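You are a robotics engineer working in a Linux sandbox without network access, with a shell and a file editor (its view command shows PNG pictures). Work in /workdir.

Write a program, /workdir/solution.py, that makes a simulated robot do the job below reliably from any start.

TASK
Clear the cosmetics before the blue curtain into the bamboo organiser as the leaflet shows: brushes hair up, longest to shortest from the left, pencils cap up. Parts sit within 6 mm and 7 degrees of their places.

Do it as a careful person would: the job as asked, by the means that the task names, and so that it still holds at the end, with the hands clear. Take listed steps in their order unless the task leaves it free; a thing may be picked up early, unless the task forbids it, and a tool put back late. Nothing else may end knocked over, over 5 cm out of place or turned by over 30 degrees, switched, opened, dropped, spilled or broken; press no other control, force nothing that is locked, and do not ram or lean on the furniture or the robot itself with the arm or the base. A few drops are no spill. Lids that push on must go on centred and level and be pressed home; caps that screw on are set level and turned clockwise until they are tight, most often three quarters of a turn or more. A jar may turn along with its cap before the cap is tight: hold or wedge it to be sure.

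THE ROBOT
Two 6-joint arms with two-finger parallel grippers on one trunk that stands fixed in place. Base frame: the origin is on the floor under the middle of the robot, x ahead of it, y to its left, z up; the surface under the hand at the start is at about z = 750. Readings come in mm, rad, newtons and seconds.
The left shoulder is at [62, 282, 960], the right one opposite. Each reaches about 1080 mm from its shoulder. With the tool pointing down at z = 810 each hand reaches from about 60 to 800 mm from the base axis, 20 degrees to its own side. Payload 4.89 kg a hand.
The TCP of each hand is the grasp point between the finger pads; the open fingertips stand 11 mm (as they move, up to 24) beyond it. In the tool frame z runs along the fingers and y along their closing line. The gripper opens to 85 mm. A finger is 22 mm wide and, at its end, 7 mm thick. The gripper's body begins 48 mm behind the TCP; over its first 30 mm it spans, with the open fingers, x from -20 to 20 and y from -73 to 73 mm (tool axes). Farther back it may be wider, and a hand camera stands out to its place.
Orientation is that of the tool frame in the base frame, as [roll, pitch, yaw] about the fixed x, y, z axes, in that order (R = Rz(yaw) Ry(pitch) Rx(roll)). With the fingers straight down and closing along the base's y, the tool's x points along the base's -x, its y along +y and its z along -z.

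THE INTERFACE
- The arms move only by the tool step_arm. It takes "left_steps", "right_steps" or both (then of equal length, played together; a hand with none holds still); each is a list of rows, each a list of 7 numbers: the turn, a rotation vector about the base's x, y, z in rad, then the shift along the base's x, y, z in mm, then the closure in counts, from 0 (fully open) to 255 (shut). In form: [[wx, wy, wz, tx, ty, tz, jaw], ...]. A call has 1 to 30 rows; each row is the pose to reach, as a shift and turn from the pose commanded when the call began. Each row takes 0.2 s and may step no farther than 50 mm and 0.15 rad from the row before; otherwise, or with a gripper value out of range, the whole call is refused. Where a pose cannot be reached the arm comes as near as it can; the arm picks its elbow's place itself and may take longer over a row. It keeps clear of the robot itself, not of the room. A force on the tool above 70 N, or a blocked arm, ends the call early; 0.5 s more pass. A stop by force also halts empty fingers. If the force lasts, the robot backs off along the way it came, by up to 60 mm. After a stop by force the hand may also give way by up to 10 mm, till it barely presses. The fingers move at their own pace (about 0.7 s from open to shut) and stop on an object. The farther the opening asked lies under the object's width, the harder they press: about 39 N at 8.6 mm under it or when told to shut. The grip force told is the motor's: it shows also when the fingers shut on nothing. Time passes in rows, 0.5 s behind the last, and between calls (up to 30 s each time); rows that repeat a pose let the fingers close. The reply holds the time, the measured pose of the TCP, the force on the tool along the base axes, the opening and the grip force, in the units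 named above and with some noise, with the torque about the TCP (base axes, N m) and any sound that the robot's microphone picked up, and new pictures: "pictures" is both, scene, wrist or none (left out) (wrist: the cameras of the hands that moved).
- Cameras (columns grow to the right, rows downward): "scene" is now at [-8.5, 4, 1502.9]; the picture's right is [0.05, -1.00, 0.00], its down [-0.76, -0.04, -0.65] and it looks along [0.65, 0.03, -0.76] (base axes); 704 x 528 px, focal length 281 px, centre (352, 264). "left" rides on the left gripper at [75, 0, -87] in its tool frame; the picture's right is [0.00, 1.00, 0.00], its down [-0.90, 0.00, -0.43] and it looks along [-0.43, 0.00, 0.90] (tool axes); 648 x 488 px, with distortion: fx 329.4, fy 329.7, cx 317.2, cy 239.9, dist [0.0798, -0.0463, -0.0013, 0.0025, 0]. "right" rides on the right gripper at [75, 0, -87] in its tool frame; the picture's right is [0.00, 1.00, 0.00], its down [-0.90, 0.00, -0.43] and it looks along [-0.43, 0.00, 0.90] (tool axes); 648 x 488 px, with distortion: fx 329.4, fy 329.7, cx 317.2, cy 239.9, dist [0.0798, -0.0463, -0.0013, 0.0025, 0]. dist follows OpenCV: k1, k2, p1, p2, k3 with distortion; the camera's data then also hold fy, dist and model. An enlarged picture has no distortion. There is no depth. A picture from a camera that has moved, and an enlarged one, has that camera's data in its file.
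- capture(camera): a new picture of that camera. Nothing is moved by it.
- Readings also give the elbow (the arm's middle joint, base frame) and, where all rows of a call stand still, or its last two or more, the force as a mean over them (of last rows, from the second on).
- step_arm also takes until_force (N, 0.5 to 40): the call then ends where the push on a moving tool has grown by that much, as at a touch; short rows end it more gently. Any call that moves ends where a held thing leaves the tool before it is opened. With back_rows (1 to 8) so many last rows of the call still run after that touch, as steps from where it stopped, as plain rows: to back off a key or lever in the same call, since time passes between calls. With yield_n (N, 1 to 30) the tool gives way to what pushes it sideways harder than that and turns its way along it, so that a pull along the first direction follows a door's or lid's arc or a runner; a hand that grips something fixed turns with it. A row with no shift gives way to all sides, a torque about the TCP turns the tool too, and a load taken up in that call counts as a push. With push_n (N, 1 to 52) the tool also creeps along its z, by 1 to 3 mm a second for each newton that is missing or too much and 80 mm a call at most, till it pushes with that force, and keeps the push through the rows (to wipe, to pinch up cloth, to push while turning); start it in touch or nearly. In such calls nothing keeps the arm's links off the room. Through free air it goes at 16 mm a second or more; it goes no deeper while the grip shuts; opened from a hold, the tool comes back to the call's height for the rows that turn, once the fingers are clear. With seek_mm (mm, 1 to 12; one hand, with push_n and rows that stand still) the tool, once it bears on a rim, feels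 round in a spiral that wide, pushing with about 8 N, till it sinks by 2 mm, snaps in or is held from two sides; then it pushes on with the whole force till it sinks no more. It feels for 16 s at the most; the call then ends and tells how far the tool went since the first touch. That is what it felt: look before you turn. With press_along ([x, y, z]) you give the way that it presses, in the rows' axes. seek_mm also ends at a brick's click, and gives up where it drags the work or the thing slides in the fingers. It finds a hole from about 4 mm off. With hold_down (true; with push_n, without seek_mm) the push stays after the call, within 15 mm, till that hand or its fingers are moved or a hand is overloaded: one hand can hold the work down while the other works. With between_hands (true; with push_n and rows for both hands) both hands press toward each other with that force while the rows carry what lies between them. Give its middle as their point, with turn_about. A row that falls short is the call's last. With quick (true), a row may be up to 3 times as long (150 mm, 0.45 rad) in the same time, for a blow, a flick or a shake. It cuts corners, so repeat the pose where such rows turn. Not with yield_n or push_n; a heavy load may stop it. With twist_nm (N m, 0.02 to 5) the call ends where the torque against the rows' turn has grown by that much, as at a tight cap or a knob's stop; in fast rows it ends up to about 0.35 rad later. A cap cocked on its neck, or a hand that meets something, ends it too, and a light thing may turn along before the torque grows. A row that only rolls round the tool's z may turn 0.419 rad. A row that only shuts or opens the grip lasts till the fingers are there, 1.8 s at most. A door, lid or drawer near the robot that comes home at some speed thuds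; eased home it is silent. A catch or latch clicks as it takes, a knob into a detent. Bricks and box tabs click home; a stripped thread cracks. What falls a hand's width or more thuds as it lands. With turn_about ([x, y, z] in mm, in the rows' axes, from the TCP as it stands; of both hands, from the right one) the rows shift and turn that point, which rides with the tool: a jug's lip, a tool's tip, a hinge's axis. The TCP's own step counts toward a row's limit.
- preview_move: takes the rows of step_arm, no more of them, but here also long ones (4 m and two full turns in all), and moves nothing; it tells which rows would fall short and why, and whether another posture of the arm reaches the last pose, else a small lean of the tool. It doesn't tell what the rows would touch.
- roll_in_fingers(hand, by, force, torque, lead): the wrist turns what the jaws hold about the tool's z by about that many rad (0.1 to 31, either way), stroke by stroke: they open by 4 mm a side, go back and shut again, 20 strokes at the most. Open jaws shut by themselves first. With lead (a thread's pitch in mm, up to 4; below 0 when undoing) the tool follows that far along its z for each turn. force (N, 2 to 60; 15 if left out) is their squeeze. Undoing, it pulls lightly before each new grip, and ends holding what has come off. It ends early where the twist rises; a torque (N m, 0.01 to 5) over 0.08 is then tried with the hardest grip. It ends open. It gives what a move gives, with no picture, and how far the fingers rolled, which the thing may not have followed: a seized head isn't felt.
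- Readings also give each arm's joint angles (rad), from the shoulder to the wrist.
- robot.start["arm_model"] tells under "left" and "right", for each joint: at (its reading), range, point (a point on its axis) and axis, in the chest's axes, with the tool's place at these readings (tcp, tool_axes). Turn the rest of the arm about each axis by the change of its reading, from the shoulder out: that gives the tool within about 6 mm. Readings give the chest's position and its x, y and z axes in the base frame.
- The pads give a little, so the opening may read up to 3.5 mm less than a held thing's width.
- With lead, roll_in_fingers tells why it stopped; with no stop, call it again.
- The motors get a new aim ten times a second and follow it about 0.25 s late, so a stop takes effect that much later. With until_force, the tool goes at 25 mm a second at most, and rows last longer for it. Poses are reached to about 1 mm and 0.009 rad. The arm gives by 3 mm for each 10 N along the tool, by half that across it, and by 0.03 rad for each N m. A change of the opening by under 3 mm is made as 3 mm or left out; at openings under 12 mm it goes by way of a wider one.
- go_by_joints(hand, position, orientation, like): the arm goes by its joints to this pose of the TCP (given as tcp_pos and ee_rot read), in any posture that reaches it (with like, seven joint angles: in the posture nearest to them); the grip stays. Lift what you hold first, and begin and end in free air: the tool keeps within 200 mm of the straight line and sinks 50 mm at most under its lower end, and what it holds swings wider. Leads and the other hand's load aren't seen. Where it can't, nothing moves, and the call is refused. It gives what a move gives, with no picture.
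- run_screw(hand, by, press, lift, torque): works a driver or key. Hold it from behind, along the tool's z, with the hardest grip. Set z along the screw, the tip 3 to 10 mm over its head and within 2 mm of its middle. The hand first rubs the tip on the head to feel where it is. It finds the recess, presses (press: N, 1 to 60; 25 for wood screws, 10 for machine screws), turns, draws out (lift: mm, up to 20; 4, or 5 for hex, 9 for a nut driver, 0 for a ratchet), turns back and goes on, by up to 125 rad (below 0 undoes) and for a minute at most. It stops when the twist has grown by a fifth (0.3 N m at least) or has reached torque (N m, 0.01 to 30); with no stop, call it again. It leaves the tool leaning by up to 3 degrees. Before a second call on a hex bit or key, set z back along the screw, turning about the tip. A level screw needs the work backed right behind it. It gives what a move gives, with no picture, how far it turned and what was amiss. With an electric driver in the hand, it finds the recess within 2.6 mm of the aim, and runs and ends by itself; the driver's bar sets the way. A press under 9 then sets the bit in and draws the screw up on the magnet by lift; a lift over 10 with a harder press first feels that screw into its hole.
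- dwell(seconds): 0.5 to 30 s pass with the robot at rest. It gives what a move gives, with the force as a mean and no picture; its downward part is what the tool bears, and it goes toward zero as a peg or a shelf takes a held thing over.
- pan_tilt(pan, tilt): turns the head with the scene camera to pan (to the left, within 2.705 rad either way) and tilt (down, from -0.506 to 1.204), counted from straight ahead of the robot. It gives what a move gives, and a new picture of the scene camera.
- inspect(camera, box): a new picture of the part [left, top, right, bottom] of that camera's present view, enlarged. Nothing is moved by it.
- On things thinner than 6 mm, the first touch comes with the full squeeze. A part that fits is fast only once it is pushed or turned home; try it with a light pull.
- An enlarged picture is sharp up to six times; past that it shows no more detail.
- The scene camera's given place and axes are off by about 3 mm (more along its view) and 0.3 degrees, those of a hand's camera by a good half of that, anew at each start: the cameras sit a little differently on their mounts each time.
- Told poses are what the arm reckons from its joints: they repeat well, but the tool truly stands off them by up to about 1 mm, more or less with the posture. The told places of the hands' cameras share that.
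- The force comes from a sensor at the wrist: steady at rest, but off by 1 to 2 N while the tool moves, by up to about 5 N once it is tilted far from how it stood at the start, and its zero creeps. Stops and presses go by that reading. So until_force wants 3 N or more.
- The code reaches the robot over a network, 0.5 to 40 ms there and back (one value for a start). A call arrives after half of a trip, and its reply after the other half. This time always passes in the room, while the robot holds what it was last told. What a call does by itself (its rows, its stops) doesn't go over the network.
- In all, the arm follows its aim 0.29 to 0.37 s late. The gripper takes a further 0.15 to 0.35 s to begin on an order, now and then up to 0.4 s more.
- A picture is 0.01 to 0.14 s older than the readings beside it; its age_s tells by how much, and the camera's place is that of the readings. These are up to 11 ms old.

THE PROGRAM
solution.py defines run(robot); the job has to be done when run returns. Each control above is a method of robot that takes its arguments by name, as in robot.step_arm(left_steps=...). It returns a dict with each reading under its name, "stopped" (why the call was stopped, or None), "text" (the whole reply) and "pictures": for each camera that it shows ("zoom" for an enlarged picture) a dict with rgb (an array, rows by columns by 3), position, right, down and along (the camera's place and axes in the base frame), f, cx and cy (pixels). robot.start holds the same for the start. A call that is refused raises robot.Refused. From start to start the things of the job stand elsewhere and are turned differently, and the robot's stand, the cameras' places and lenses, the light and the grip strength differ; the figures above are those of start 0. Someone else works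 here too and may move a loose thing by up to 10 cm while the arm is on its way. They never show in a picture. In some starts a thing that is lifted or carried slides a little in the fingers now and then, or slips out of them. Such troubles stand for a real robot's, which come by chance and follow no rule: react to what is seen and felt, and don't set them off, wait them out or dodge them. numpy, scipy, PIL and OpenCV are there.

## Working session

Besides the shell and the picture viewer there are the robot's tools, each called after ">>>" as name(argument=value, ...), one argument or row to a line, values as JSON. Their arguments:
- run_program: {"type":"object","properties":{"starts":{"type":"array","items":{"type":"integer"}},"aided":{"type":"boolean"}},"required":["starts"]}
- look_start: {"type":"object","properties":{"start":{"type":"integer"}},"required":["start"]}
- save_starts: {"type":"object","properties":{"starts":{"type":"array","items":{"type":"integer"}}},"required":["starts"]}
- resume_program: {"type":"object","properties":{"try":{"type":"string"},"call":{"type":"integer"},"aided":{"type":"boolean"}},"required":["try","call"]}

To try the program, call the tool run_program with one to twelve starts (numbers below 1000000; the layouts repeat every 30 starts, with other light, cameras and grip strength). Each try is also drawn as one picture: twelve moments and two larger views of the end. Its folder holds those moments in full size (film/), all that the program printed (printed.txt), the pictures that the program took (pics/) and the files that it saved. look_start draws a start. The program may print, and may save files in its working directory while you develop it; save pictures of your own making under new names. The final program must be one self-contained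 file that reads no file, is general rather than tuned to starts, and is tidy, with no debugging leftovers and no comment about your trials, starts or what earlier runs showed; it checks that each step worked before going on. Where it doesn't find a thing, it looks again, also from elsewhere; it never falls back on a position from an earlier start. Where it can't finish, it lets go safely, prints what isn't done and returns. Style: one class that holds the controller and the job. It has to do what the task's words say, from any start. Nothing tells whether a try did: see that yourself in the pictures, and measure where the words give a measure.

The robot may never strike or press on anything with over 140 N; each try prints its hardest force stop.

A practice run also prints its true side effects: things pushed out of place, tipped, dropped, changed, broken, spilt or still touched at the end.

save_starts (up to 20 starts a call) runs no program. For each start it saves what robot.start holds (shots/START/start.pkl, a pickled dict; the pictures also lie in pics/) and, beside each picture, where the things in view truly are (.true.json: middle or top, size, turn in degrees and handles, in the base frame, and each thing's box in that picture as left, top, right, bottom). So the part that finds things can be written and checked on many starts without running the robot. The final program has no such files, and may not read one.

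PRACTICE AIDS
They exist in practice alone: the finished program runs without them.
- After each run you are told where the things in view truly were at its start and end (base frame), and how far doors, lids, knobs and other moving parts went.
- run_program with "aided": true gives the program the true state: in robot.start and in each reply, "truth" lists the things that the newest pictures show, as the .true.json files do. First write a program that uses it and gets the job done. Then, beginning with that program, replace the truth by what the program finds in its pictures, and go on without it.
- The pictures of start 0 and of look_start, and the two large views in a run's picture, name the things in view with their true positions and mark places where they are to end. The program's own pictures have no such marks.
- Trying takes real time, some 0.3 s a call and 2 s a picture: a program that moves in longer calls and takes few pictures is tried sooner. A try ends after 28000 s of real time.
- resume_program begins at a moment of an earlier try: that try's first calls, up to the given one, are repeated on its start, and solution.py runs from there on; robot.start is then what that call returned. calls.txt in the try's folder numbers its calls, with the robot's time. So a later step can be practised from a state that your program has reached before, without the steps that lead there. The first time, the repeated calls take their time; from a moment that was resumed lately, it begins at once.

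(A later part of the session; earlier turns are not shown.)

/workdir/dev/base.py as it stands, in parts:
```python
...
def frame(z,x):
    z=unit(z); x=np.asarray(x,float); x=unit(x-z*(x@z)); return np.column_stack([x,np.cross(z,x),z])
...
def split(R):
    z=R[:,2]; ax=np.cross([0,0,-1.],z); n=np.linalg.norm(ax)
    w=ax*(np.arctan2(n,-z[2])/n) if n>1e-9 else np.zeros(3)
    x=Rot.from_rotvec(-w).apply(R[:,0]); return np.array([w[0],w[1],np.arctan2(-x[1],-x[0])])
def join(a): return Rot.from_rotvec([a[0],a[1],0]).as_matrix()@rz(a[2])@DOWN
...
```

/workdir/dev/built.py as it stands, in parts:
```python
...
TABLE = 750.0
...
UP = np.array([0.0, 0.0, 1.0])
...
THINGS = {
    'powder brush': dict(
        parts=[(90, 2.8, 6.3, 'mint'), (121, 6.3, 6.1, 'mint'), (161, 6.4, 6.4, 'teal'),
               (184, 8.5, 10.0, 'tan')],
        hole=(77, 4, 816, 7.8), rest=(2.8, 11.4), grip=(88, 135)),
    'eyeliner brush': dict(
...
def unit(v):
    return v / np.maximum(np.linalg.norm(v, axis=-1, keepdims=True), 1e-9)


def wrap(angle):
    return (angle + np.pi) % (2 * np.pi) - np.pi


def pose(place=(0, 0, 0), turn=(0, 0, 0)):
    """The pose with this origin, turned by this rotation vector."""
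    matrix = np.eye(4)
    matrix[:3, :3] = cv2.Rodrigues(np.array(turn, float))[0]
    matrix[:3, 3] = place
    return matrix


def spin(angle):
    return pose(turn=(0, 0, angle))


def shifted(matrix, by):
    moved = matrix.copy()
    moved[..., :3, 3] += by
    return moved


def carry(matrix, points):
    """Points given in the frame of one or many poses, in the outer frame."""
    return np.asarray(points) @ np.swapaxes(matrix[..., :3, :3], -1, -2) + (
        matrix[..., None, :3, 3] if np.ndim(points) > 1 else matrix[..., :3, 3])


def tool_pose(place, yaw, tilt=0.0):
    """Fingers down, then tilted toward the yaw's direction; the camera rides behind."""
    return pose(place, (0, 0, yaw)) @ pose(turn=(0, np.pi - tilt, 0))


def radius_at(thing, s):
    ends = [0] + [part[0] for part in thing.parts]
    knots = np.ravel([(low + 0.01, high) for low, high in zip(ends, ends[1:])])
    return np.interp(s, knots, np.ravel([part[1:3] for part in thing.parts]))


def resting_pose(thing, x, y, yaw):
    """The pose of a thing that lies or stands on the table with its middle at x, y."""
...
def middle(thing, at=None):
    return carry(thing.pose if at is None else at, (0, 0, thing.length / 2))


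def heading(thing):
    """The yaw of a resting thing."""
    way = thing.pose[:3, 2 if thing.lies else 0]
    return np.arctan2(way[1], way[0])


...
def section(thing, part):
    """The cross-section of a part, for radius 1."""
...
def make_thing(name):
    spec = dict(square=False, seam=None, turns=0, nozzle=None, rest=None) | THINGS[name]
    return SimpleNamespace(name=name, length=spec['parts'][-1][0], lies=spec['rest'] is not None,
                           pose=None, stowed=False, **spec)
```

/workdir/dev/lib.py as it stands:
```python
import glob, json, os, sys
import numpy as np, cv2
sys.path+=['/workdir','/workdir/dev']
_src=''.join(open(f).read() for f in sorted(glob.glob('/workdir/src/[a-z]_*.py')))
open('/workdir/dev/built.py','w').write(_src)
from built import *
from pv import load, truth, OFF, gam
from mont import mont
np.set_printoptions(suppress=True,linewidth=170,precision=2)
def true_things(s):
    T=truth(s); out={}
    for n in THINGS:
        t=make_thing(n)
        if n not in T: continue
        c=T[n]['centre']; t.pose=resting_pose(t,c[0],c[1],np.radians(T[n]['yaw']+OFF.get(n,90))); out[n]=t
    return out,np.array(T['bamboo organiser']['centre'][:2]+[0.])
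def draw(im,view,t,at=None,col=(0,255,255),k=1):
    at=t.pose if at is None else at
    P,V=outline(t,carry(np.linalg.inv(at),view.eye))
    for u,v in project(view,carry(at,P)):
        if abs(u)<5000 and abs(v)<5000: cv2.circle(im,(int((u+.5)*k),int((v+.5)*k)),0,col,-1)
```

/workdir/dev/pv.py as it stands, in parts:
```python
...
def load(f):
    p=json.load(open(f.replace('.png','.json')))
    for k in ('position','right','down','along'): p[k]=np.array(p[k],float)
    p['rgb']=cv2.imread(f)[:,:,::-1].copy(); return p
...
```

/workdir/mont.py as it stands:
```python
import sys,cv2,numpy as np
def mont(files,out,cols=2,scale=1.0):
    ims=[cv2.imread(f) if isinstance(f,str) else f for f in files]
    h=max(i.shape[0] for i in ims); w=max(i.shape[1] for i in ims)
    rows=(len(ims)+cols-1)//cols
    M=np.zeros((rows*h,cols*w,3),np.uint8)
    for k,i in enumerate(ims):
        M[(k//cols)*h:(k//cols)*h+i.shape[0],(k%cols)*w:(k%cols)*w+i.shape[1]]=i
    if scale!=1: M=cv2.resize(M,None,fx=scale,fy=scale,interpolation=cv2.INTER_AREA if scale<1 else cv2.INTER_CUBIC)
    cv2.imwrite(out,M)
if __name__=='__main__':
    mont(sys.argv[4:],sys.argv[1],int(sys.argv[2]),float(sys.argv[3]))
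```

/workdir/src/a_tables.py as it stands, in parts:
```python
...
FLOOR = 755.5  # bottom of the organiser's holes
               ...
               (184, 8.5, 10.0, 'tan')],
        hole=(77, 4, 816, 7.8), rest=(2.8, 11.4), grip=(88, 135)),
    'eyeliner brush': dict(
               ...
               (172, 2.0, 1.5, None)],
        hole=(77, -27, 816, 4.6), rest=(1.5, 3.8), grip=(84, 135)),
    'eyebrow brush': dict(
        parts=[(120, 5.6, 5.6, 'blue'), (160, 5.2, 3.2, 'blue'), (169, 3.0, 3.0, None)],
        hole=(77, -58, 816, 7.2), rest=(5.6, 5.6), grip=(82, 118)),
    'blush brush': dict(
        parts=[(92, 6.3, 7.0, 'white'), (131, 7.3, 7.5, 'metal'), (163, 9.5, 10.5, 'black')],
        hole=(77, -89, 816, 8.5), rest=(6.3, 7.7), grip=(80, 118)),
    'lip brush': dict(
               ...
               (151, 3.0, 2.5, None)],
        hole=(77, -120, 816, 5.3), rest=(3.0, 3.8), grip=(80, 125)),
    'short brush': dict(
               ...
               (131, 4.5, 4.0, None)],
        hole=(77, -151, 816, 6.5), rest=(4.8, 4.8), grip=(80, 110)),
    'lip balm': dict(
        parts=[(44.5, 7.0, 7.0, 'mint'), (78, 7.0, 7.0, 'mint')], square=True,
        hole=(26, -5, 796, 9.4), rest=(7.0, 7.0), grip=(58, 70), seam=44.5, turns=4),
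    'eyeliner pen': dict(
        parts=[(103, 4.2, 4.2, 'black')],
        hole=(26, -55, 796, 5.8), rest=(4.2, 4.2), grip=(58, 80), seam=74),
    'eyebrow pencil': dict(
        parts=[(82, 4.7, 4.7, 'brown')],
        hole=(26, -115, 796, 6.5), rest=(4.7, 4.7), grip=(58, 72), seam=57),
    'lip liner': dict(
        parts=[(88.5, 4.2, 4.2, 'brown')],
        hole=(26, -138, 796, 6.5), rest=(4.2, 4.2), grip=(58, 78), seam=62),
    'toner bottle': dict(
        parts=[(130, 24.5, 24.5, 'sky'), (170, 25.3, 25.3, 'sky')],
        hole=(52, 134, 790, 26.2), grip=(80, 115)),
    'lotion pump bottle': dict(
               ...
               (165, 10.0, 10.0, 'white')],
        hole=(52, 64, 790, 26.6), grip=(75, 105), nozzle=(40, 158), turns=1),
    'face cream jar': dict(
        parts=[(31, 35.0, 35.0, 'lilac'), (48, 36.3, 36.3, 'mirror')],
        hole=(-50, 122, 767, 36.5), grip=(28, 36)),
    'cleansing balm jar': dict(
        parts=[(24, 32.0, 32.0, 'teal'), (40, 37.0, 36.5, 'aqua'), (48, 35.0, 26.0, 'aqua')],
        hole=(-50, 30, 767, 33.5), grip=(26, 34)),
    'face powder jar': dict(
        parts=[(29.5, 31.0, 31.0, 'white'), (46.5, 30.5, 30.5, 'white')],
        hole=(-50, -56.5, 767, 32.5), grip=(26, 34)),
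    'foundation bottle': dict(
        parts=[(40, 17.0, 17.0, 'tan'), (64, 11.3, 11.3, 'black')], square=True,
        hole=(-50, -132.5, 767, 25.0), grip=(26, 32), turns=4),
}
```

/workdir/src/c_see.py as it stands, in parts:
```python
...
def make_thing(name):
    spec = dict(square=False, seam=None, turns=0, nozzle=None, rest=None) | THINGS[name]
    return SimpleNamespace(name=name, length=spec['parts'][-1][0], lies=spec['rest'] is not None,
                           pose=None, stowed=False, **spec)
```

View /workdir/pics/a.png

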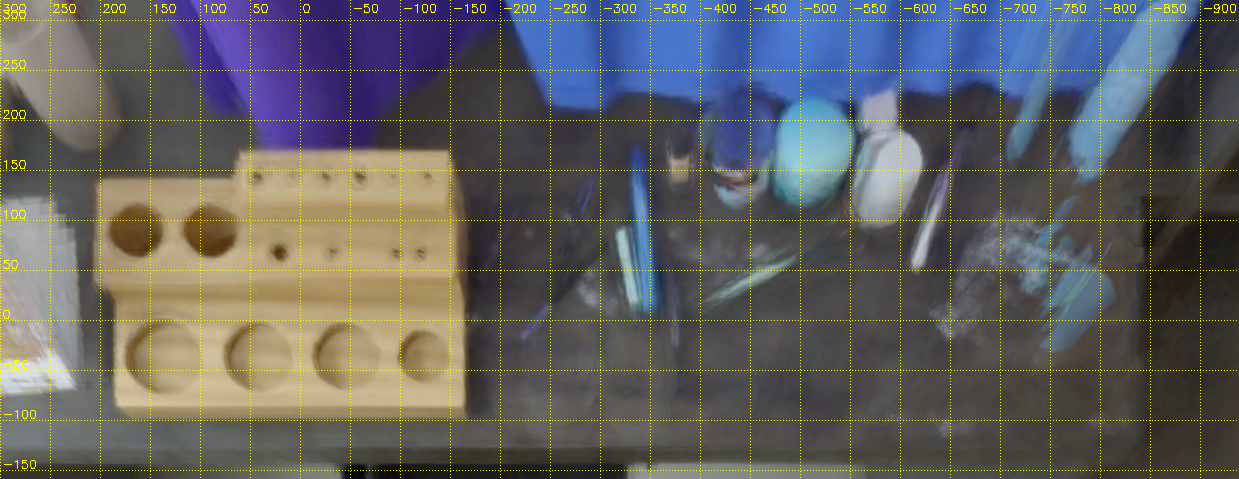

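```bash
cd /workdir; cat > src/d_body.py <<'E'


# ---------------------------------------------------------------- the robot's body and the room

def fingertip(gap):
    """How far the fingertips stand beyond the TCP."""
    return np.interp(gap, (20, 35, 50, 70, 85), (24.2, 23.3, 21.0, 16.3, 10.8))


def fill(low, high, radius):
    """Balls (x, y, z, radius) that stand in for a box."""
    rows = []
    for a, b in zip(low, high):
        inset = min(0.85 * radius, (b - a) / 2)
        rows.append(np.linspace(a + inset, b - inset, int((b - a - 2 * inset) / radius / 1.5 + 1.9)))
    return np.array([(*centre, radius) for centre in itertools.product(*rows)])


def hand_balls(gap):
    """The gripper at this opening, in the tool frame."""
    g, tip = gap / 2, fingertip(gap)
    finger = np.concatenate([
        fill((-11, g, tip - 6), (11, g + 7, tip), 2.6),
        fill((-11, g, tip - 37), (11, g + 13, tip - 5), 5),
        fill((-14, g, tip - 58), (14, g + 30, tip - 37), 9),
        fill((-20, 8, -85), (20, g / 3 + 45, tip - 54), 12),
        fill((-14, 35, -100), (14, g / 8 + 66, -50), 13)])
    return np.concatenate([
        finger, finger * (1, -1, 1, 1), fill((-20, -20, -85), (20, 20, -48), 13),
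        [(0, 0, z, 39) for z in (-112, -135, -160)], fill((62, -18, -114), (99, 18, -80), 10),
        fill((35, -15, -140), (80, 15, -105), 14), fill((-55, -18, -118), (-34, 18, -81), 10)])


def arm_balls(side, tools):
    """The wrist and forearm for each tool pose, and whether the arm reaches it with ease."""
    sign = 1 if side == 'left' else -1
    shoulder = np.array([60.0, 420.0 * sign, 960.0])
    x, z = tools[:, :3, 0], tools[:, :3, 2]
    wrist = tools[:, :3, 3] - 242 * z
    flat = wrist[:, :2] - shoulder[:2]
    far = np.maximum(np.linalg.norm(flat, axis=1), 128)
    azimuth = np.arctan2(flat[:, 1], flat[:, 0]) + sign * np.arcsin(127 / far)
    out = np.column_stack([np.cos(azimuth), np.sin(azimuth), 0 * azimuth])
    across = np.cross(UP, out)
    link = unit(np.cross(z, across))
    knee = wrist - 100 * link
    ahead, high = ((knee - shoulder) * out).sum(1), knee[:, 2] - shoulder[2]
    span = np.hypot(ahead, high)
    bend = np.arccos(np.clip((span ** 2 + 425 ** 2 - 392 ** 2) / (850 * span), -1, 1))
    lift = (np.arctan2(high, ahead) + bend)[:, None]
    elbow = shoulder + 425 * (np.cos(lift) * out + np.sin(lift) * UP)
    fore = shoulder + ahead[:, None] * out + high[:, None] * UP
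    easy = ((ahead > 170) & (span < 805) & (np.abs((z * across).sum(1)) < 0.93)
            & ((x * link).sum(1) < np.cos(0.3)))
    centres = [wrist + 60 * z, wrist + 25 * z, wrist - 18 * z, wrist - 50 * link, knee - 18 * link,
               knee + 60 * sign * across, fore + 18 * sign * across]
    centres += [fore + share * (elbow - fore) for share in np.arange(0.12, 1, 0.12)]
    centres = np.stack(centres, 1)
    return np.dstack([centres, np.full(centres.shape[:2], 48.0)]), easy


def thing_balls(thing):
    """A thing's shape in its own frame."""
    balls, low = [], 0.0
    for part in thing.parts:
        high, radius = part[0], max(part[1:3])
        size = min(radius, 9.0, (high - low) / 2)
        ring = section(thing, part)[::4 if radius > 15 else 6] if radius > size else np.zeros((1, 2))
        for s in np.linspace(low + size, high - size, int((high - low) / size / 1.5) + 1):
            here = max(radius_at(thing, s), 1.0)
            balls += [(*(point * (here - min(size, here))), s, min(size, here)) for point in ring]
        low = high
    if thing.nozzle:
        balls += [(x, 0, thing.nozzle[1], 5) for x in np.arange(thing.nozzle[0] - 3, 10, -7)]
    return np.array(balls)


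def solid(at, low, high, corner=0.0, margin=0.0):
    """A box in a frame, its upright edges rounded, that is to be kept clear by a margin."""
    half = np.subtract(high, low) / 2
    centre = at @ pose(np.add(high, low) / 2)
    return SimpleNamespace(centre=centre[:3, 3], axes=centre[:3, :3], half=half, corner=corner,
                           margin=margin, reach=np.abs(centre[:3, :3]) @ half + margin)


def thing_solids(thing, at, margin=1.0):
    solids, low = [], 0.0
    for part in thing.parts:
        high, r_low, r_high = part[:3]
        cuts = np.linspace(0, 1, 2 + (int(abs(r_high - r_low) / 1.3) if thing.lies else 0))
        for a, b in zip(cuts, cuts[1:]):
            r = max(r_low + (r_high - r_low) * a, r_low + (r_high - r_low) * b)
            corner = 2.5 if thing.square and r_low == thing.parts[0][1] else r
            solids.append(solid(at, (-r, -r, low + (high - low) * a), (r, r, low + (high - low) * b),
                                corner, margin))
        low = high
    if thing.nozzle:
        reach, high = thing.nozzle
        solids.append(solid(at, (0, -4, high - 7), (reach, 4, high + 5), 0, margin))
    return solids


def organiser_solids(at):
    tiers = [((-100, -170), (2, 170), 767), ((2, -170), (52, 24), 796),
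             ((2, 24), (100, 170), 790), ((52, -170), (100, 24), 816)]
    return [solid(at, (*low, TABLE), (*high, top), 0, 1.5) for low, high, top in tiers]


def room_solids(at):
    """Table, curtains, shelf and the leaflet's stand, around where the organiser was found."""
    easel = at @ pose((-62, 0, TABLE), (0, 0.523, 0))
    return [solid(at, (-400, -1200, 500), (600, 800, TABLE)),
            solid(at, (205, -1200, 500), (600, 800, 2000), 0, 4),
            solid(at, (193, -310, 500), (600, -225, 2000), 0, 4),
            solid(at, (107, -100, 500), (283, 76, 2000), 88, 4),
            solid(at, (140, 40, 500), (600, 800, 2000), 0, 4),
            solid(at, (105, -1200, 500), (600, -858, 2000), 0, 4),
            solid(easel, (0, 180, -50), (200, 600, 305), 0, 4)]


def slack(balls, solids, enough=20.0):
    """For each set of balls, its least distance from the solids beyond their margins."""
    flat = balls.reshape(-1, 4)
    least = np.full(len(flat), enough)
    low = (flat[:, :3] - flat[:, 3:]).T.copy() - enough
    high = (flat[:, :3] + flat[:, 3:]).T.copy() + enough
    box_low, box_high = low.min(1), high.max(1)
    for s in solids:
        s_low, s_high = s.centre - s.reach, s.centre + s.reach
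        if (s_high < box_low).any() or (s_low > box_high).any():
            continue
        near = np.flatnonzero((low[2] < s_high[2]) & (high[0] > s_low[0]) & (low[0] < s_high[0])
                              & (high[1] > s_low[1]) & (low[1] < s_high[1]))
        local = np.abs((flat[near, :3] - s.centre) @ s.axes) - s.half
        plan = local[:, :2] + s.corner
        side = np.hypot(*np.maximum(plan, 0).T) + np.minimum(plan.max(1), 0) - s.corner
        distance = (np.hypot(np.maximum(side, 0), np.maximum(local[:, 2], 0))
                    + np.minimum(np.maximum(side, local[:, 2]), 0))
        least[near] = np.minimum(least[near], distance - flat[near, 3] - s.margin)
    return least.reshape(balls.shape[:2]).min(1)


def placed_balls(poses, balls):
    centres = carry(poses, balls[:, :3])
    return np.dstack([centres, np.broadcast_to(balls[:, 3], centres.shape[:2])])


def clearance(side, tools, gap, solids, load=None, lifts=(0,), enough=20.0):
    """The slack of hand, load and arm at each tool pose and these heights above it."""
    tools = np.reshape(tools, (-1, 4, 4))
    poses = np.concatenate([shifted(tools, lift * UP) for lift in lifts])
    arm, easy = arm_balls(side, poses)
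    easy = easy.reshape(len(lifts), -1).all(0)
    result = np.full(len(tools), -99.0)
    if easy.any():
        keep = np.tile(easy, len(lifts))
        hand = hand_balls(gap) if load is None else np.concatenate([hand_balls(gap), load])
        balls = np.concatenate([placed_balls(poses[keep], hand), arm[keep]], 1)
        result[easy] = slack(balls, solids, enough).reshape(len(lifts), -1).min(0)
    return result


def to_state(tool):
    """A tool pose as x, y, z, yaw, tilt and roll; near the tool's usual poses these are smooth."""
    angles = Rotation.from_matrix(tool[:3, :3] * (-1, 1, -1)).as_euler('ZYX')
    return np.r_[tool[:3, 3], angles * (1, -1, 1)]


def to_tools(states):
    tools = np.tile(np.eye(4), (len(states), 1, 1))
    tools[:, :3, :3] = Rotation.from_euler('ZYX', states[:, 3:] * (1, -1, 1)).as_matrix() * (-1, 1, -1)
    tools[:, :3, 3] = states[:, :3]
    return tools


def trace(states, step, turn):
    """Tool poses along a chain of states, no farther apart than step and turn."""
    legs = []
    for a, b in zip(states, states[1:]):
        count = max(np.linalg.norm(b[:3] - a[:3]) / step, np.linalg.norm(b[3:] - a[3:]) / turn)
        legs.append(np.linspace(a, b, int(np.ceil(count - 1e-6)) + 1)[1:])
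    return to_tools(np.concatenate(legs + [np.array(states[-1:])] * (not sum(map(len, legs)))))
E
cat > dev/k1.py <<'E'
from lib import *
import pickle
for s in (0,5):
  st=pickle.load(open(f'shots/{s}/start.pkl','rb'))
  for h in ('left','right'):
    T=pose(st[h+'_tcp_pos']); T[:3,:3]=Rotation.from_euler('xyz',st[h+'_ee_rot']).as_matrix()
    b,e=arm_balls(h,T[None]); print(to_state(T),e,b[0,-1,:3]+(b[0,-1,:3]-b[0,-2,:3])/3,st[h+'_elbow'],st['chest position'],st['chest axes'])
print(to_state(tool_pose((1,2,3),.4,.7)),to_tools(np.array([[1,2,3,.4,.7,0]]))[0]-tool_pose((1,2,3),.4,.7),tool_pose((0,0,0),0,.5))
print(len(hand_balls(20)),{n:len(thing_balls(make_thing(n))) for n in THINGS})
print([ (pickle.load(open(f'shots/{s}/start.pkl','rb'))['chest position']) for s in range(0,30,3)])
# overlay of hand balls on a scene zoom
f='runs/011_start0/pics/069_scene.png'; print(open('runs/011_start0/printed.txt').read()[-6500:-4000])
E
python3 dev/k1.py
```

```text
[ 626.5  295.3 1006.4   -0.    -0.     0. ] [ True] [ 154.79  420.36 1374.3 ] [153.9, 415.0, 1375.0] [0.1, 0.1, 959.9] [[1.0, -0.0002, 0.0], [0.0002, 1.0, 0.0], [0.0, 0.0, 1.0]]
[ 685.4 -262.2 1009.1    0.    -0.    -0. ] [ True] [ 214.53 -412.33 1355.84] [213.2, -407.2, 1356.1] [0.1, 0.1, 959.9] [[1.0, -0.0002, 0.0], [0.0002, 1.0, 0.0], [0.0, 0.0, 1.0]]
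[ 546.3  125.7 1025.8    0.    -0.     0. ] [ True] [ 133.94  395.57 1377.8 ] [131.0, 390.1, 1377.9] [-0.0, -0.0, 959.9] [[1.0, -0.0002, 0.0], [0.0002, 1.0, 0.0], [0.0, 0.0, 1.0]]
[ 546.7 -299.8 1108.2   -0.     0.     0. ] [ True] [  53.32 -419.9  1384.95] [52.0, -413.1, 1385.0] [-0.0, -0.0, 959.9] [[1.0, -0.0002, 0.0], [0.0002, 1.0, 0.0], [0.0, 0.0, 1.0]]
[1.  2.  3.  0.4 0.7 0. ] [[-0.  0. -0.  0.]
 [-0.  0. -0.  0.]
 [ 0.  0. -0.  0.]
 [ 0.  0.  0.  0.]] [[-0.88  0.    0.48  0.  ]
 [ 0.    1.    0.    0.  ]
 [-0.48  0.   -0.88  0.  ]
 [ 0.    0.    0.    1.  ]]
248 {'powder brush': 35, 'eyeliner brush': 43, 'eyebrow brush': 24, 'blush brush': 37, 'lip brush': 30, 'short brush': 20, 'lip balm': 9, 'eyeliner pen': 17, 'eyebrow pencil': 12, 'lip liner': 15, 'toner bottle': 156, 'lotion pump bottle': 166, 'face cream jar': 60, 'cleansing balm jar': 72, 'face powder jar': 60, 'foundation bottle': 52}
[[0.1, 0.1, 959.9], [0.2, -0.0, 959.9], [-0.0, -0.0, 959.9], [0.1, 0.1, 959.9], [0.0, -0.1, 960.1], [0.1, 0.1, 960.0], [-0.2, -0.1, 960.1], [0.0, 0.2, 960.0], [-0.0, 0.1, 960.0], [-0.1, 0.1, 960.0]]
.   21.2] expected [-10.6   0.   21.4] [604.0, 83.0, 853.0] 89
left move [555.5 338.2 963.5] err [0.1 0.6 0.2] [-0.0008  0.0018 -0.0008] None t 77.4 F [-1.0, -0.7, -0.3] w 5.1 37.0
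left move [615.5 338.2 908.5] err [ 0.6 -0.3 -0.9] [-0.0028  0.0018 -0.0013] None t 78.8 F [-1.6, -0.2, -0.2] w 5.1 36.8
   in hand [-10.5   0.1  21.5] expected [-10.6   0.   21.4] [640.0, 338.0, 906.0] 2
left move [615.5 338.2 897.5] err [ 0.3 -0.1 -0.2] [-0.0028  0.0018 -0.0013] None t 81.1 F [-1.1, -0.7, 0.0] w 5.1 36.7
left move [615.5 338.2 847.5] err [ 0.1 -0.2 -0.5] [-0.0028  0.0018 -0.0013] None t 83.7 F [-0.8, -0.9, 0.0] w 5.1 36.2
left move [615.5 338.2 835.5] err [ 0.1 -0.1  7.7] [-0.0028  0.0018 -0.0013] stopped in row 7 (left hand): the force on the tool changed by as much as was asked; the commanded pose now lies on the row's line, as far along as the tool got t 85.7 F [-1.3, -0.6, 1.3] w 5.1 36.3
   in hand [-10.6  -0.1  20.9] expected [-10.6   0.   21.4] [639.0, 338.0, 842.0] 2
tip z [638.9 337.6 755.7]
left move [615.6 338.1 843.2] err [ 0.   0.  -0.1] [0. 0. 0.] None t 86.9 F [-1.6, -0.6, 0.8] w 14.0 0.1
left move [575.6 338.1 863.2] err [-0.3  0.3 -0.1] [ 0.0005 -0.002   0.0009] None t 87.7 F [-0.4, -1.1, -0.4] w 14.0 0.0
   in hand [-11.3  -3.3  62.3] expected [-10.6   0.   21.4] [635.0, 335.0, 842.0] 5
left move [535.6 338.1 963.2] err [-0.1  0.3 -0.7] [-0. -0. -0.] None t 89.0 F [-0.6, -0.4, -0.3] w 14.0 0.1
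left move [535.6 338.1 900. ] err [-0.2  0.   0. ] [0.001  0.     0.0017] None t 90.0 F [-1.2, -0.3, 0.3] w 14.0 0.0
left move [614.6 174.  900. ] err [ 0.2 -0.2 -0.1] [-0.0004  0.0024 -0.0045] None t 95.4 F [-0.5, -0.2, 0.1] w 18.9 0.0
left move [614.6 174.  817. ] err [ 0.7 -2.   2.1] [-0.0022 -0.0034 -0.009 ] None t 96.4 F [-0.6, -5.9, 5.8] w 18.1 0.1
left move [614.6 174.  782. ] err [ 0.9 -2.4 33.7] [ 0.0038 -0.0073 -0.0079] stopped in row 1 (left hand): the force on the tool passed its limit at 70 N (the readings are from after the stop); the commanded pose is now the measured one t 97.3 F [-1.9, -2.4, 2.0] w 18.9 0.1
left move [614.6 174.  777. ] err [-1.6 -3.6 27.5] [ 0.0317 -0.0153 -0.0045] stopped in row 15 (left hand): the force on the tool passed its limit at 70 N (the readings are from after the stop); the commanded pose is now the measured one t 100.7 F [-3.4, -1.9, 1.7] w 18.9 0.1
left move [614.6 174.  777. ] err [-1.5  1.4 22.4] [ 0.0319 -0.0229  0.0096] stopped in row 1 (left hand): the force on the tool passed its limit at 70 N (the r
```

```bash
cd /workdir; python3 - <<'E'
import re
s=open('src/a_tables.py').read()
s=s.replace("grip=(88, 135)","grip=(90, 140)").replace("grip=(84, 135)","grip=(78, 135)").replace("grip=(82, 118)","grip=(78, 112)").replace("grip=(80, 118)","grip=(78, 112)").replace("grip=(80, 125)","grip=(76, 122)").replace("grip=(80, 110)","grip=(76, 104)")
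s=s.replace("grip=(58, 70)","grip=(56, 64)").replace("grip=(58, 80)","grip=(56, 84)").replace("grip=(58, 72)","grip=(56, 68)").replace("grip=(58, 78)","grip=(56, 72)")
s=s.replace("grip=(80, 115)","grip=(96, 116)").replace("grip=(75, 105)","grip=(88, 104)")
s=s.replace("grip=(28, 36)","grip=(40, 44)").replace("hole=(-50, 30, 767, 33.5), grip=(26, 34)","hole=(-50, 30, 767, 33.5), grip=(36, 40)").replace("hole=(-50, -56.5, 767, 32.5), grip=(26, 34)","hole=(-50, -56.5, 767, 32.5), grip=(37, 41)").replace("grip=(26, 32), turns=4","grip=(42, 46), turns=1")
open('src/a_tables.py','w').write(s)
E
cat > src/e_plan.py <<'E'


# ---------------------------------------------------------------- grips

def girth(thing):
    """The width between the pads where the thing is held."""
    return 2 * max(max(part[1:3]) for part in thing.parts[:-1 if 'brush' in thing.name else None])


def opening(thing, tight=False):
    spare = (6.5 if tight else 10.0) if girth(thing) < 20 else (9.0 if tight else 14.0)
    return float(np.clip(girth(thing) + spare, 13.0, 85.0))


def grip_options(thing, at, to_stand):
    """Tool poses that hold a resting thing, and a cost for each.

    A lying thing that is to be stood up is taken with the fingers slanting toward its foot, so
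    that they still slant downward once it is upright.
    """
    tools, costs = [], []
    low, high = thing.grip
    if thing.lies:
        way = np.arctan2(at[1, 2], at[0, 2])
        if to_stand:
            best = low + 4
            choices = itertools.product(np.arange(low, high + 1, 4), [way], (-0.5, -0.36, -0.66))
        else:
            best = 0.54 * thing.length
            choices = itertools.product(np.arange(0.26 * thing.length, high + 6, 6),
                                        (way, way + np.pi), (0, -0.3, 0.3))
        for s, yaw, tilt in choices:
            point = carry(at, (0, 0, s))
            depth = min(16, (point[2] - TABLE - 0.7 - 11 * abs(np.sin(tilt))) / np.cos(tilt))
            tools.append(tool_pose(point, yaw, tilt) @ pose((0, 0, depth - fingertip(girth(thing)))))
            costs.append(0.06 * abs(s - best) + 5 * abs(tilt + 0.5 * to_stand))
    else:
        tall = thing.length > 100
        way = np.arctan2(at[1, 0], at[0, 0])
        yaws = way + np.arange(0, 2 * np.pi, np.pi / (2 if thing.square else 18))
        tilts = (1.05, 1.25) if tall else (0, 0.25, 0.5, 0.75, -0.25)
        for s, yaw, tilt in itertools.product((low, high), yaws, tilts):
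            tools.append(tool_pose(carry(at, (0, 0, s)), yaw, tilt) @ pose((0, 0, -6 * tall)))
            costs.append(0.05 * (s - low) + 3 * abs(tilt - tilts[0]) + 0.6 * abs(wrap(yaw)))
    return np.array(tools), np.array(costs)
E
cat > src/g_class.py <<'E'


# ---------------------------------------------------------------- the job

class Tidier:
    """Holds the controller, what is known of the table, and the steps of the job."""

    def __init__(self, robot):
        self.robot = robot
        self.readings = dict(robot.start)
        self.things = [make_thing(name) for name in THINGS]
        self.gap = {'left': 85.0, 'right': 85.0}
        self.mount = {'left': np.zeros(6), 'right': np.zeros(6), 'scene': np.zeros(6)}
        self.home = None  # where the organiser was first found; the room is laid out from it
        self.site = None  # where the organiser is now
E
cat > src/h_planner.py <<'E'

    # ------------------------------------------------------------ planning

    def obstacles(self, *but):
        solids = room_solids(self.home) + organiser_solids(self.site)
        for thing in self.things:
            if thing.pose is not None and not any(thing is other for other in but):
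                solids += thing_solids(thing, thing.pose, 2.0 if thing.stowed else 1.0)
        return solids

    def seat(self, thing):
        """The thing's pose in its hole."""
        return self.site @ pose((*thing.hole[:2], FLOOR))

    def grips(self, side, thing, at, to_stand, solids):
        """The grips that this hand can reach freely, best first."""
        tools, costs = grip_options(thing, at, to_stand)
        own = [] if thing.lies else thing_solids(thing, at, -1.0)
        found = []
        for tight in (False, True):
            gap = opening(thing, tight)
            room = clearance(side, tools, gap, solids[1:], lifts=(0, 9, 25, 60), enough=8.0)
            room[clearance(side, tools, gap, solids[:1] + own, lifts=(1, 25), enough=1.0) < 0] = -99
            found += [SimpleNamespace(side=side, tool=tool, gap=gap, room=free,
                                      merit=min(free, 6) - cost - 2.5 * tight)
                      for tool, free, cost in zip(tools, room, costs) if free >= 0]
            if found and max(grip.room for grip in found) > 3:
                break
        return sorted(found, key=lambda grip: -grip.merit)

    def seating(self, thing, held, solids):
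        """The best tool pose that has the held thing in its hole, and the slack there."""
        count = thing.turns or 36
        tools = np.array([self.seat(thing) @ spin(2 * np.pi * k / count) @ np.linalg.inv(held)
                          for k in range(count)])
        depth = thing.hole[2] - FLOOR
        room = clearance('left', tools, opening(thing, True), solids,
                         lifts=(0, depth / 2, depth + 12), enough=8.0)
        yaws = np.arctan2(-tools[:, 0, 1], tools[:, 1, 1])
        best = np.argmax(np.minimum(room, 6) - 1.5 * np.abs(yaws) - 50 * (room < 0))
        return tools[best], room[best]

    def plan_stow(self, thing, at, solids):
        """The left hand's best grip that takes a thing resting at a pose straight to its hole."""
        best = None
        for grip in self.grips('left', thing, at, True, solids):
            if best and grip.merit <= best.merit:
                break
            room = self.seating(thing, np.linalg.inv(grip.tool) @ at, solids)[1]
            grip.merit += 0.7 * (min(room, 5) - 5)
            grip.room = min(grip.room, room)
            if room >= 0 and (not best or grip.merit > best.merit):
                best = grip
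        return best

    def free_spots(self, thing, solids):
        """Poses on the clear front of the table where a thing can be left, best first."""
        yaws = np.arange(0, 2 * np.pi, np.pi / 6)
        grid = np.array(list(itertools.product(range(-90, 91, 20), range(-620, -219, 25), yaws)))
        places = carry(self.home, grid * (1, 1, 0))
        turned = {yaw: resting_pose(thing, 0, 0, yaw) for yaw in yaws}
        spots = np.array([shifted(turned[yaw], place) for place, yaw in zip(places, grid[:, 2])])
        balls = placed_balls(spots, thing_balls(thing)[::1 if thing.lies else 3])
        edge = (balls[..., 0] - balls[..., 3]).min(1) - carry(self.home, (-128, 0, 0))[0]
        room = np.minimum(slack(balls, solids[1:], 35.0), edge - 8)
        costs = np.hypot(grid[:, 0] + 20, grid[:, 1] + 330) / 8 - room
        return [spots[k] for k in np.argsort(costs, kind='stable') if room[k] > 8]

    def plan_ferry(self, thing, solids):
        """A grip, for either hand, and a spot from where the left hand can stow the thing."""
        grips = [grip for side in SIDES for grip in self.grips(side, thing, thing.pose, False, solids)]
        grips.sort(key=lambda grip: -grip.merit - 2.0 * (grip.side == 'left'))
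        spots = self.free_spots(thing, solids) if grips else []
        onward, best = {}, None
        for grip in grips[:40] if spots else []:
            grip.puts = np.array(spots) @ np.linalg.inv(thing.pose) @ grip.tool
            for k in self.open_spots(grip, solids):
                key = np.round(spots[k] if thing.lies or thing.turns else spots[k][:, 3], 2).tobytes()
                if key not in onward and len(onward) < 150:
                    onward[key] = self.plan_stow(thing, spots[k], solids)
                then = onward.get(key)
                if then and (not best or then.merit + grip.merit > best[0]):
                    best = then.merit + grip.merit, grip, spots[k]
                if then and then.merit > GOOD_GRIP:
                    return best[1:]
        return best and best[1:]

    @staticmethod
    def open_spots(grip, solids):
        """Yields the indices of the spots where this grip can let go."""
        for first in range(0, len(grip.puts), 100):
            room = clearance(grip.side, grip.puts[first:first + 100], grip.gap, solids[1:],
                             lifts=(0, 25, 60), enough=8.0)
            yield from first + np.flatnonzero(room > 5)

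    def next_move(self, thing):
        """What to lift next so that this thing gets stowed: (thing, grip, spot or None)."""
        solids = self.obstacles(thing)
        direct = self.plan_stow(thing, thing.pose, solids)
        if direct and direct.room >= 2:
            return thing, direct, None
        ferry = self.plan_ferry(thing, solids)
        if ferry and ferry[0].room >= 2:
            return thing, *ferry
        loose = [other for other in self.things
                 if other is not thing and other.pose is not None and not other.stowed]
        loose.sort(key=lambda other: slack(placed_balls(thing.pose[None], thing_balls(thing)),
                                           thing_solids(other, other.pose), 150.0)[0])
        for count in range(1, 5):
            for group in itertools.combinations(loose[:5], count):
                rest = self.obstacles(thing, *group)
                if not any(grip.room >= 2 for side in SIDES
                           for grip in self.grips(side, thing, thing.pose, False, rest)):
                    continue
                for other in group:
                    aside = self.plan_ferry(other, self.obstacles(other))
                    if aside and aside[0].room >= 2:
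                        return other, *aside
        if direct:
            return thing, direct, None
        return ferry and (thing, *ferry)

    def route(self, side, start, goal, solids, load=None, level=0.0):
        """A chain of states from start to goal that keeps clear, as low as level allows."""
        a, b = to_state(start), to_state(goal)
        for state in a, b:
            outward = np.arctan2(state[1] - (420 if side == 'left' else -420), state[0] - 60)
            state[3] = outward + wrap(state[3] - outward)
        best = -np.inf, None
        for rise, back, share in itertools.product((0, 25, 55, 90, 140, 200), (0, 70, 150), (0.5, 0, 1)):
            height = max(a[2], b[2], level) + rise
            via = np.r_[(a[:2] + b[:2]) / 2 - (back, 0), height, a[3:] + share * (b[3:] - a[3:])]
            chain = [a, np.r_[a[:2], height, a[3:]], via, np.r_[b[:2], height, b[3:]], b]
            tools = np.concatenate([to_tools(chain[1][None]), trace(chain[1:4], 15, 0.07)])
            room = clearance(side, tools, self.gap[side], solids, load, enough=12.0).min()
            if room > best[0]:
                ends = np.concatenate([trace(chain[:2], 12, 1), trace(chain[:2:-1], 12, 1)])
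                if clearance(side, ends, self.gap[side], solids, enough=2.0).min() > -3:
                    best = room, chain
            if best[0] >= 10:
                break
        return best[1] if best[0] > 0 else None
E
sed -i "s/^UP = .*/UP = np.array([0.0, 0.0, 1.0])\nSIDES = ('left', 'right')\nGOOD_GRIP = 2.5  # merit at which a search for something better ends/" src/a_tables.py
cat > dev/k2.py <<'E'
from lib import *
import time
def setup(s):
    T,o=true_things(s)
    class R: start={}
    j=Tidier(R); j.home=pose(o); j.site=pose(o)
    for t in j.things:
        t.pose=T[t.name].pose if t.name in T else resting_pose(t,o[0]+97,o[1]-273,np.radians(-21))
    return j,o
def one(s):
    j,o=setup(s); log=[]; t0=time.time(); worst=0
    cur={'left':tool_pose((400,540,1120),0),'right':tool_pose((400,-560,1100),0)}
    for t in j.things:
        for k in range(6):
            t1=time.time(); m=j.next_move(t); worst=max(worst,time.time()-t1)
            if not m: log.append(f'!!{t.name}'); t.pose=j.seat(t); t.stowed=True; break
            th,g,spot=m; held=np.linalg.inv(g.tool)@th.pose; sol=j.obstacles(th); load=placed_balls(held[None],thing_balls(th))[0]
            j.gap[g.side]=85; tag=''
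            if j.route(g.side,cur[g.side],shifted(g.tool,60*UP),sol,level=1000) is None: tag+='(NOWAY)'
            j.gap[g.side]=girth(th)
            if spot is None:
                end,room=j.seating(th,held,sol); goal=shifted(end,(th.hole[2]-FLOOR+12)*UP)
            else: end=spot@np.linalg.inv(held); goal=shifted(end,20*UP)
            r=j.route(g.side,shifted(g.tool,20*UP),goal,sol,load)
            if r is None: tag+='(NOCARRY)'
            nm=''.join(w[:3] for w in th.name.split()[:2])
            cur[g.side]=shifted(end,60*UP) if g.side=='left' else cur['right']
            if spot is None:
                log.append(f'{nm}:{g.room:.0f}{tag}'+(f'[{to_state(g.tool)[3]:.1f},{to_state(g.tool)[4]:.1f}>{to_state(end)[3]:.1f} z{r[1][2] if r else 0:.0f}]' if V else '')); th.pose=end@held; th.stowed=True; break
            log.append(f'{"*" if th is not t else ""}{nm}~{g.side[0]}{g.room:.0f}{tag}'+(f'{(middle(th,spot)-o)[:2].round()}' if V else '')); th.pose=spot
        else: log.append('LOOP')
    return f'{s} {time.time()-t0:.0f}s/{worst:.0f} '+' '.join(log)
V=len(sys.argv)>1
if __name__=='__main__':
    from multiprocessing import Pool
    for r in Pool(2).imap(one,[int(a) for a in sys.argv[1:]] or range(30)): print(r,flush=True)
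E
export OMP_NUM_THREADS=1 OPENBLAS_NUM_THREADS=1; timeout 550 python3 dev/k2.py 0 2
```

```text
0 5s/1 powbru:8(NOWAY)[-1.6,-0.5>0.0 z934] eyebru:6[2.5,-0.5>0.3 z960] *liplin~l8[ -50. -320.] *foubot~l3(NOWAY)[ -30. -395.] eyebru~l8[  50. -470.] eyebru:6[-1.6,-0.4>0.2 z943] blubru~r8[  50. -470.] blubru:5[-1.6,-0.4>0.5 z914] lipbru~l8(NOWAY)[  50. -445.] lipbru:6[-1.6,-0.5>0.5 z946] shobru~l8[ -10. -245.] shobru:7[-0.5,-0.5>0.2 z920] lipbal~l8[  30. -320.] lipbal:8[1.6,-0.5>0.0 z879] eyepen~l8[  30. -320.] eyepen:8[1.6,-0.5>0.0 z881] !!eyebrow pencil liplin:6[1.0,-0.5>0.7 z881] tonbot:7[0.0,1.0>0.9 z956] lotpum~l5[ -10. -320.] lotpum:3[-0.5,1.2>0.5 z982] faccre:6(NOWAY)[-0.9,0.3>0.2 z844] clebal:6[0.5,0.0>-0.5 z840] facpow:8(NOWAY)[0.0,-0.0>0.7 z871] foubot:7[0.0,-0.0>0.0 z821]
2 4s/1 powbru~l8(NOWAY)[ -50. -345.] powbru:7[-2.1,-0.5>0.0 z934] eyebru~l6[  30. -420.] eyebru:7(NOWAY)[3.1,-0.5>0.3 z949] eyebru~l8(NOWAY)[  30. -420.] eyebru:7(NOWAY)[3.1,-0.5>0.2 z922] blubru~r5[  50. -420.] blubru:6[-2.6,-0.5>0.5 z921] lipbru~r8[  50. -420.] lipbru:7[-2.6,-0.5>0.5 z946] shobru~l8(NOWAY)[  70. -270.] shobru:7[3.1,-0.5>0.2 z920] lipbal~l8[ -10. -320.] lipbal:6[-2.6,-0.5>-0.0 z883] eyepen:8[2.2,-0.5>-0.0 z881] eyepen~l2[ -10. -320.] eyepen:8[-2.6,-0.5>-0.0 z880] liplin~l8[ -10. -320.] liplin:5[0.5,-0.4>1.4 z902] tonbot~r8[ -30. -345.] tonbot:7[0.0,1.0>0.9 z956] lotpum~r8[ -10. -345.] lotpum:3[-1.6,1.2>0.5 z982] faccre:6(NOWAY)[0.0,0.0>0.2 z819] clebal:5[-1.0,0.8>0.5 z819] facpow~r8[ -30. -320.] facpow:8[0.0,-0.0>0.7 z816] !!foundation bottle
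```

```bash
cd /workdir; cat > dev/k3.py <<'E'
from k2 import *
for s in range(30):
    j,o=setup(s); t=j.things[8]
    a=carry(t.pose,np.array([[0,0,0],[0,0,82.]]))-o
    r=[]
    for fill_ in (0,1):
        if fill_:
            for u in j.things[:8]: u.pose=j.seat(u); u.stowed=True
        sol=j.obstacles(t); best=-99
        for side in SIDES:
            tools,c=grip_options(t,t.pose,False)
            best=max(best,clearance(side,tools,opening(t,True),sol[1:],lifts=(0,9,25,60),enough=8.).max())
        r.append(round(best,1))
    print(s,a[:,:2].round().ravel(),*r,end=' | ' if s%3<2 else '\n')
j,o=setup(2); t=j.things[-1]
for u in j.things[:-1]: u.pose=j.seat(u); u.stowed=True
sol=j.obstacles(t); print(middle(t)-o,heading(t),[len(j.grips(h,t,t.pose,False,sol)) for h in SIDES])
E
python3 dev/k3.py
```

```text
0 [ 109. -217.   35. -183.] -11.2 -11.2 | 1 [ 105. -225.   35. -181.] -6.1 -6.1 | 2 [ 127. -220.   53. -184.] 2.0 2.0
3 [ 116. -228.   46. -184.] -0.3 -0.3 | 4 [ 105. -225.   35. -181.] -6.1 -6.1 | 5 [ 105. -225.   35. -181.] -6.1 -6.1
6 [ 180. -189.   98. -183.] 8.0 6.8 | 7 [ 149. -207.   71. -185.] 8.0 8.0 | 8 [ 105. -225.   35. -181.] -6.1 -6.1
9 [ 141. -220.   69. -182.] 8.0 6.4 | 10 [ 105. -225.   35. -181.] -6.1 -6.1 | 11 [ 105. -225.   35. -181.] -6.1 -6.1
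12 [ 139. -217.   63. -187.] 8.0 8.0 | 13 [ 132. -214.   54. -186.] 1.6 1.6 | 14 [ 133. -204.   51. -194.] -7.1 -7.1
15 [ 104. -227.   34. -183.] -4.1 -4.1 | 16 [ 121. -222.   45. -192.] -4.9 -4.9 | 17 [ 120. -220.   46. -182.] -4.4 -4.4
18 [ 106. -222.   34. -182.] -8.0 -8.0 | 19 [ 105. -225.   35. -181.] -6.1 -6.1 | 20 [ 144. -210.   62. -198.] 4.5 4.5
21 [ 143. -220.   69. -186.] 8.0 8.0 | 22 [ 141. -218.   61. -200.] 6.1 6.1 | 23 [ 105. -225.   35. -181.] -6.1 -6.1
24 [ 105. -225.   35. -181.] -6.1 -6.1 | 25 [ 158. -209.   80. -183.] 8.0 5.4 | 26 [ 105. -225.   35. -181.] -7.0 -7.0
27 [ 105. -225.   35. -181.] -6.1 -6.1 | 28 [ 143. -212.   65. -186.] 5.0 5.0 | 29 [ 105. -225.   35. -181.] -6.1 -6.1
[ 174. -405.  782.] -2.4609142453120043 [0, 0]
```

```bash
cd /workdir; cat > src/i_move.py <<'E'

    # ------------------------------------------------------------ moving

    def tool(self, side):
        """The measured pose of a hand."""
        matrix = pose(self.readings[side + '_tcp_pos'])
        matrix[:3, :3] = Rotation.from_euler('xyz', self.readings[side + '_ee_rot']).as_matrix()
        return matrix

    def play(self, side, tools, gaps=None, **options):
        """Sends the hand through these poses. Returns whether nothing stopped it."""
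        gaps = np.broadcast_to(self.gap[side] if gaps is None else gaps, len(tools))
        counts = np.interp(gaps, (0, 5.5, 12, 18.8, 34.8, 52, 68.8, 85),
                           (255, 238, 220, 199, 150, 100, 50, 0))
        for first in range(0, len(tools), 30):
            now, part = self.tool(side), slice(first, first + 30)
            turns = Rotation.from_matrix(tools[part, :3, :3] @ now[:3, :3].T).as_rotvec()
            rows = np.column_stack([turns, tools[part, :3, 3] - now[:3, 3], counts[part]])
            self.readings.update(self.robot.step_arm(**{side + '_steps': rows.tolist()}, **options))
            self.gap[side] = float(gaps[part][-1])
            if self.readings['stopped']:
                return False
        return True

    def glide(self, side, *goals, step=40.0, gap=None, **options):
        """Moves straight through nearby poses. Returns whether the last one was reached."""
        states = [to_state(self.tool(side))]
        for goal in goals:
            states.append(to_state(goal))
            states[-1][3] = states[-2][3] + wrap(states[-1][3] - states[-2][3])
        return self.play(side, trace(states, step, 0.12), gap, **options) and self.is_at(side, goals[-1])

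    def is_at(self, side, goal):
        error = np.linalg.inv(goal) @ self.tool(side)
        return np.linalg.norm(error[:3, 3]) < 5 and np.trace(error[:3, :3]) > 2.997

    def set_gap(self, side, gap):
        self.play(side, self.tool(side)[None], gap)

    def feel_down(self, side, goal, step, force=3.0):
        """Creeps toward a pose. Returns whether something was touched on the way."""
        return not self.glide(side, goal, step=step, until_force=force)

    def travel(self, side, goal, load=None, level=0.0, gap=None):
        """Goes to a pose by a clear route, with a thing in the hand or without."""
        solids = self.obstacles(load)
        balls = load and placed_balls(load.held[None], thing_balls(load))[0]
        chain = self.route(side, self.tool(side), goal, solids, balls, level)
        if chain is None:
            return False
        tools, last = trace(chain[:4], 44, 0.13), trace(chain[3:], 35, 0.13)
        gaps = [self.gap[side]] * len(tools) + [self.gap[side] if gap is None else gap] * len(last)
        return self.play(side, np.concatenate([tools, last]), gaps) and self.is_at(side, goal)

    def park(self, side):
        """Takes a hand out of the head camera's view and the other arm's way."""
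        goal = tool_pose(PARKED[side], 0)
        return self.is_at(side, goal) or self.travel(side, goal, level=CRUISE)
E
python3 - <<'E'
s=open('src/a_tables.py').read()
s=s.replace("GOOD_GRIP","PARKED = {'left': (400, 540, 1120), 'right': (400, -560, 1100)}\nCRUISE = 1000.0  # an empty hand travels above everything that may stand on the table\nGOOD_GRIP")
open('src/a_tables.py','w').write(s)
s=open('src/c_see.py').read()
s=s.replace("pose=None, stowed=False,","pose=None, held=None, stowed=False,")
open('src/c_see.py','w').write(s)
s=open('src/h_planner.py').read()
s=s.replace("room = clearance(side, tools, self.gap[side], solids, load, enough=12.0).min()","room = clearance(side, tools, gap, solids, load, enough=12.0).min()").replace("clearance(side, ends, self.gap[side], solids","clearance(side, ends, gap, solids").replace("        best = -np.inf, None\n","        gap, best = self.readings[side + '_grip_width'], (-np.inf, None)\n")
open('src/h_planner.py','w').write(s)
E
cat > dev/build.sh <<'E'
#!/bin/bash
# build.sh [extra files]: solution.py = src parts + extras
cd /workdir; cat src/[a-z]_*.py "$@" > solution.py; python3 -m py_compile solution.py
E
chmod +x dev/build.sh; cat > dev/x1.py <<'E'

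OFF={'powder brush':180,'eyeliner brush':180,'eyebrow brush':90,'blush brush':180,'lip brush':180,'lip balm':180,'eyeliner pen':180,'eyebrow pencil':90,'lip liner':180}
def run(robot):
    np.set_printoptions(suppress=True,precision=1,linewidth=150)
    j=Tidier(robot); T={t['name']:t for t in robot.start['truth']}
    o=np.array(T['bamboo organiser']['centre'][:2]+[0.]); j.home=j.site=pose(o)
    for t in j.things:
        if t.name in T: c=T[t.name]['centre']; t.pose=resting_pose(t,c[0],c[1],np.radians(T[t.name]['yaw']+OFF.get(t.name,90)))
    j.park('left'); j.park('right')
    h='right'; j.set_gap(h,0)
    for y,z in ((-270,850),(-340,850),(-405,850),(-470,850),(-540,850),(-610,850),(-610,1000),(-700,1000),(-800,1000),(-400,1100)):
        g=tool_pose(o+[160,y,z],0,1.05)
        if not j.travel(h,g): print('no way',y,z); continue
        hit=j.feel_down(h,shifted(g,[110,0,0]),4); print(y,z,hit,j.tool(h)[:3,3]-o+[26.5,0,0],j.readings[h+'_contact_force']); j.glide(h,g)
    j.set_gap(h,85)
    t=j.things[13]; j.travel(h,tool_pose(middle(t)*[1,1,0]+[60,0,1150],0,0)); robot.inspect(camera=h,box=[267,50,367,125])
    for t in j.things[10:]:
        G=j.grips(h,t,t.pose,False,j.obstacles(t))
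        if not G: print('no grip',t.name); continue
        g=G[0]; ok=j.travel(h,shifted(g.tool,60*UP),level=CRUISE,gap=g.gap); print(t.name,ok,to_state(g.tool),g.room,g.gap)
        if not ok: continue
        robot.capture(camera=h)
        print(j.feel_down(h,g.tool,5),end=' '); j.set_gap(h,0); print(j.readings[h+'_grip_width'],j.readings[h+'_grip_force'],j.readings[h+'_contact_force'])
        j.glide(h,shifted(g.tool,15*UP),step=10); r=robot.dwell(seconds=2); print('  F',r[h+'_contact_force'],r[h+'_grip_width']); r=robot.capture(camera=h)
        print('  ',[(x['centre'],x['tilt'],x['yaw']) for x in r.get('truth',[]) if x['name']==t.name],T[t.name]['centre'])
        j.feel_down(h,shifted(g.tool,-3*UP),2); print('  down',j.tool(h)[2,3]-g.tool[2,3]); j.set_gap(h,g.gap); j.glide(h,shifted(g.tool,60*UP))
E
dev/build.sh dev/x1.py
```

```text
(no output)
```

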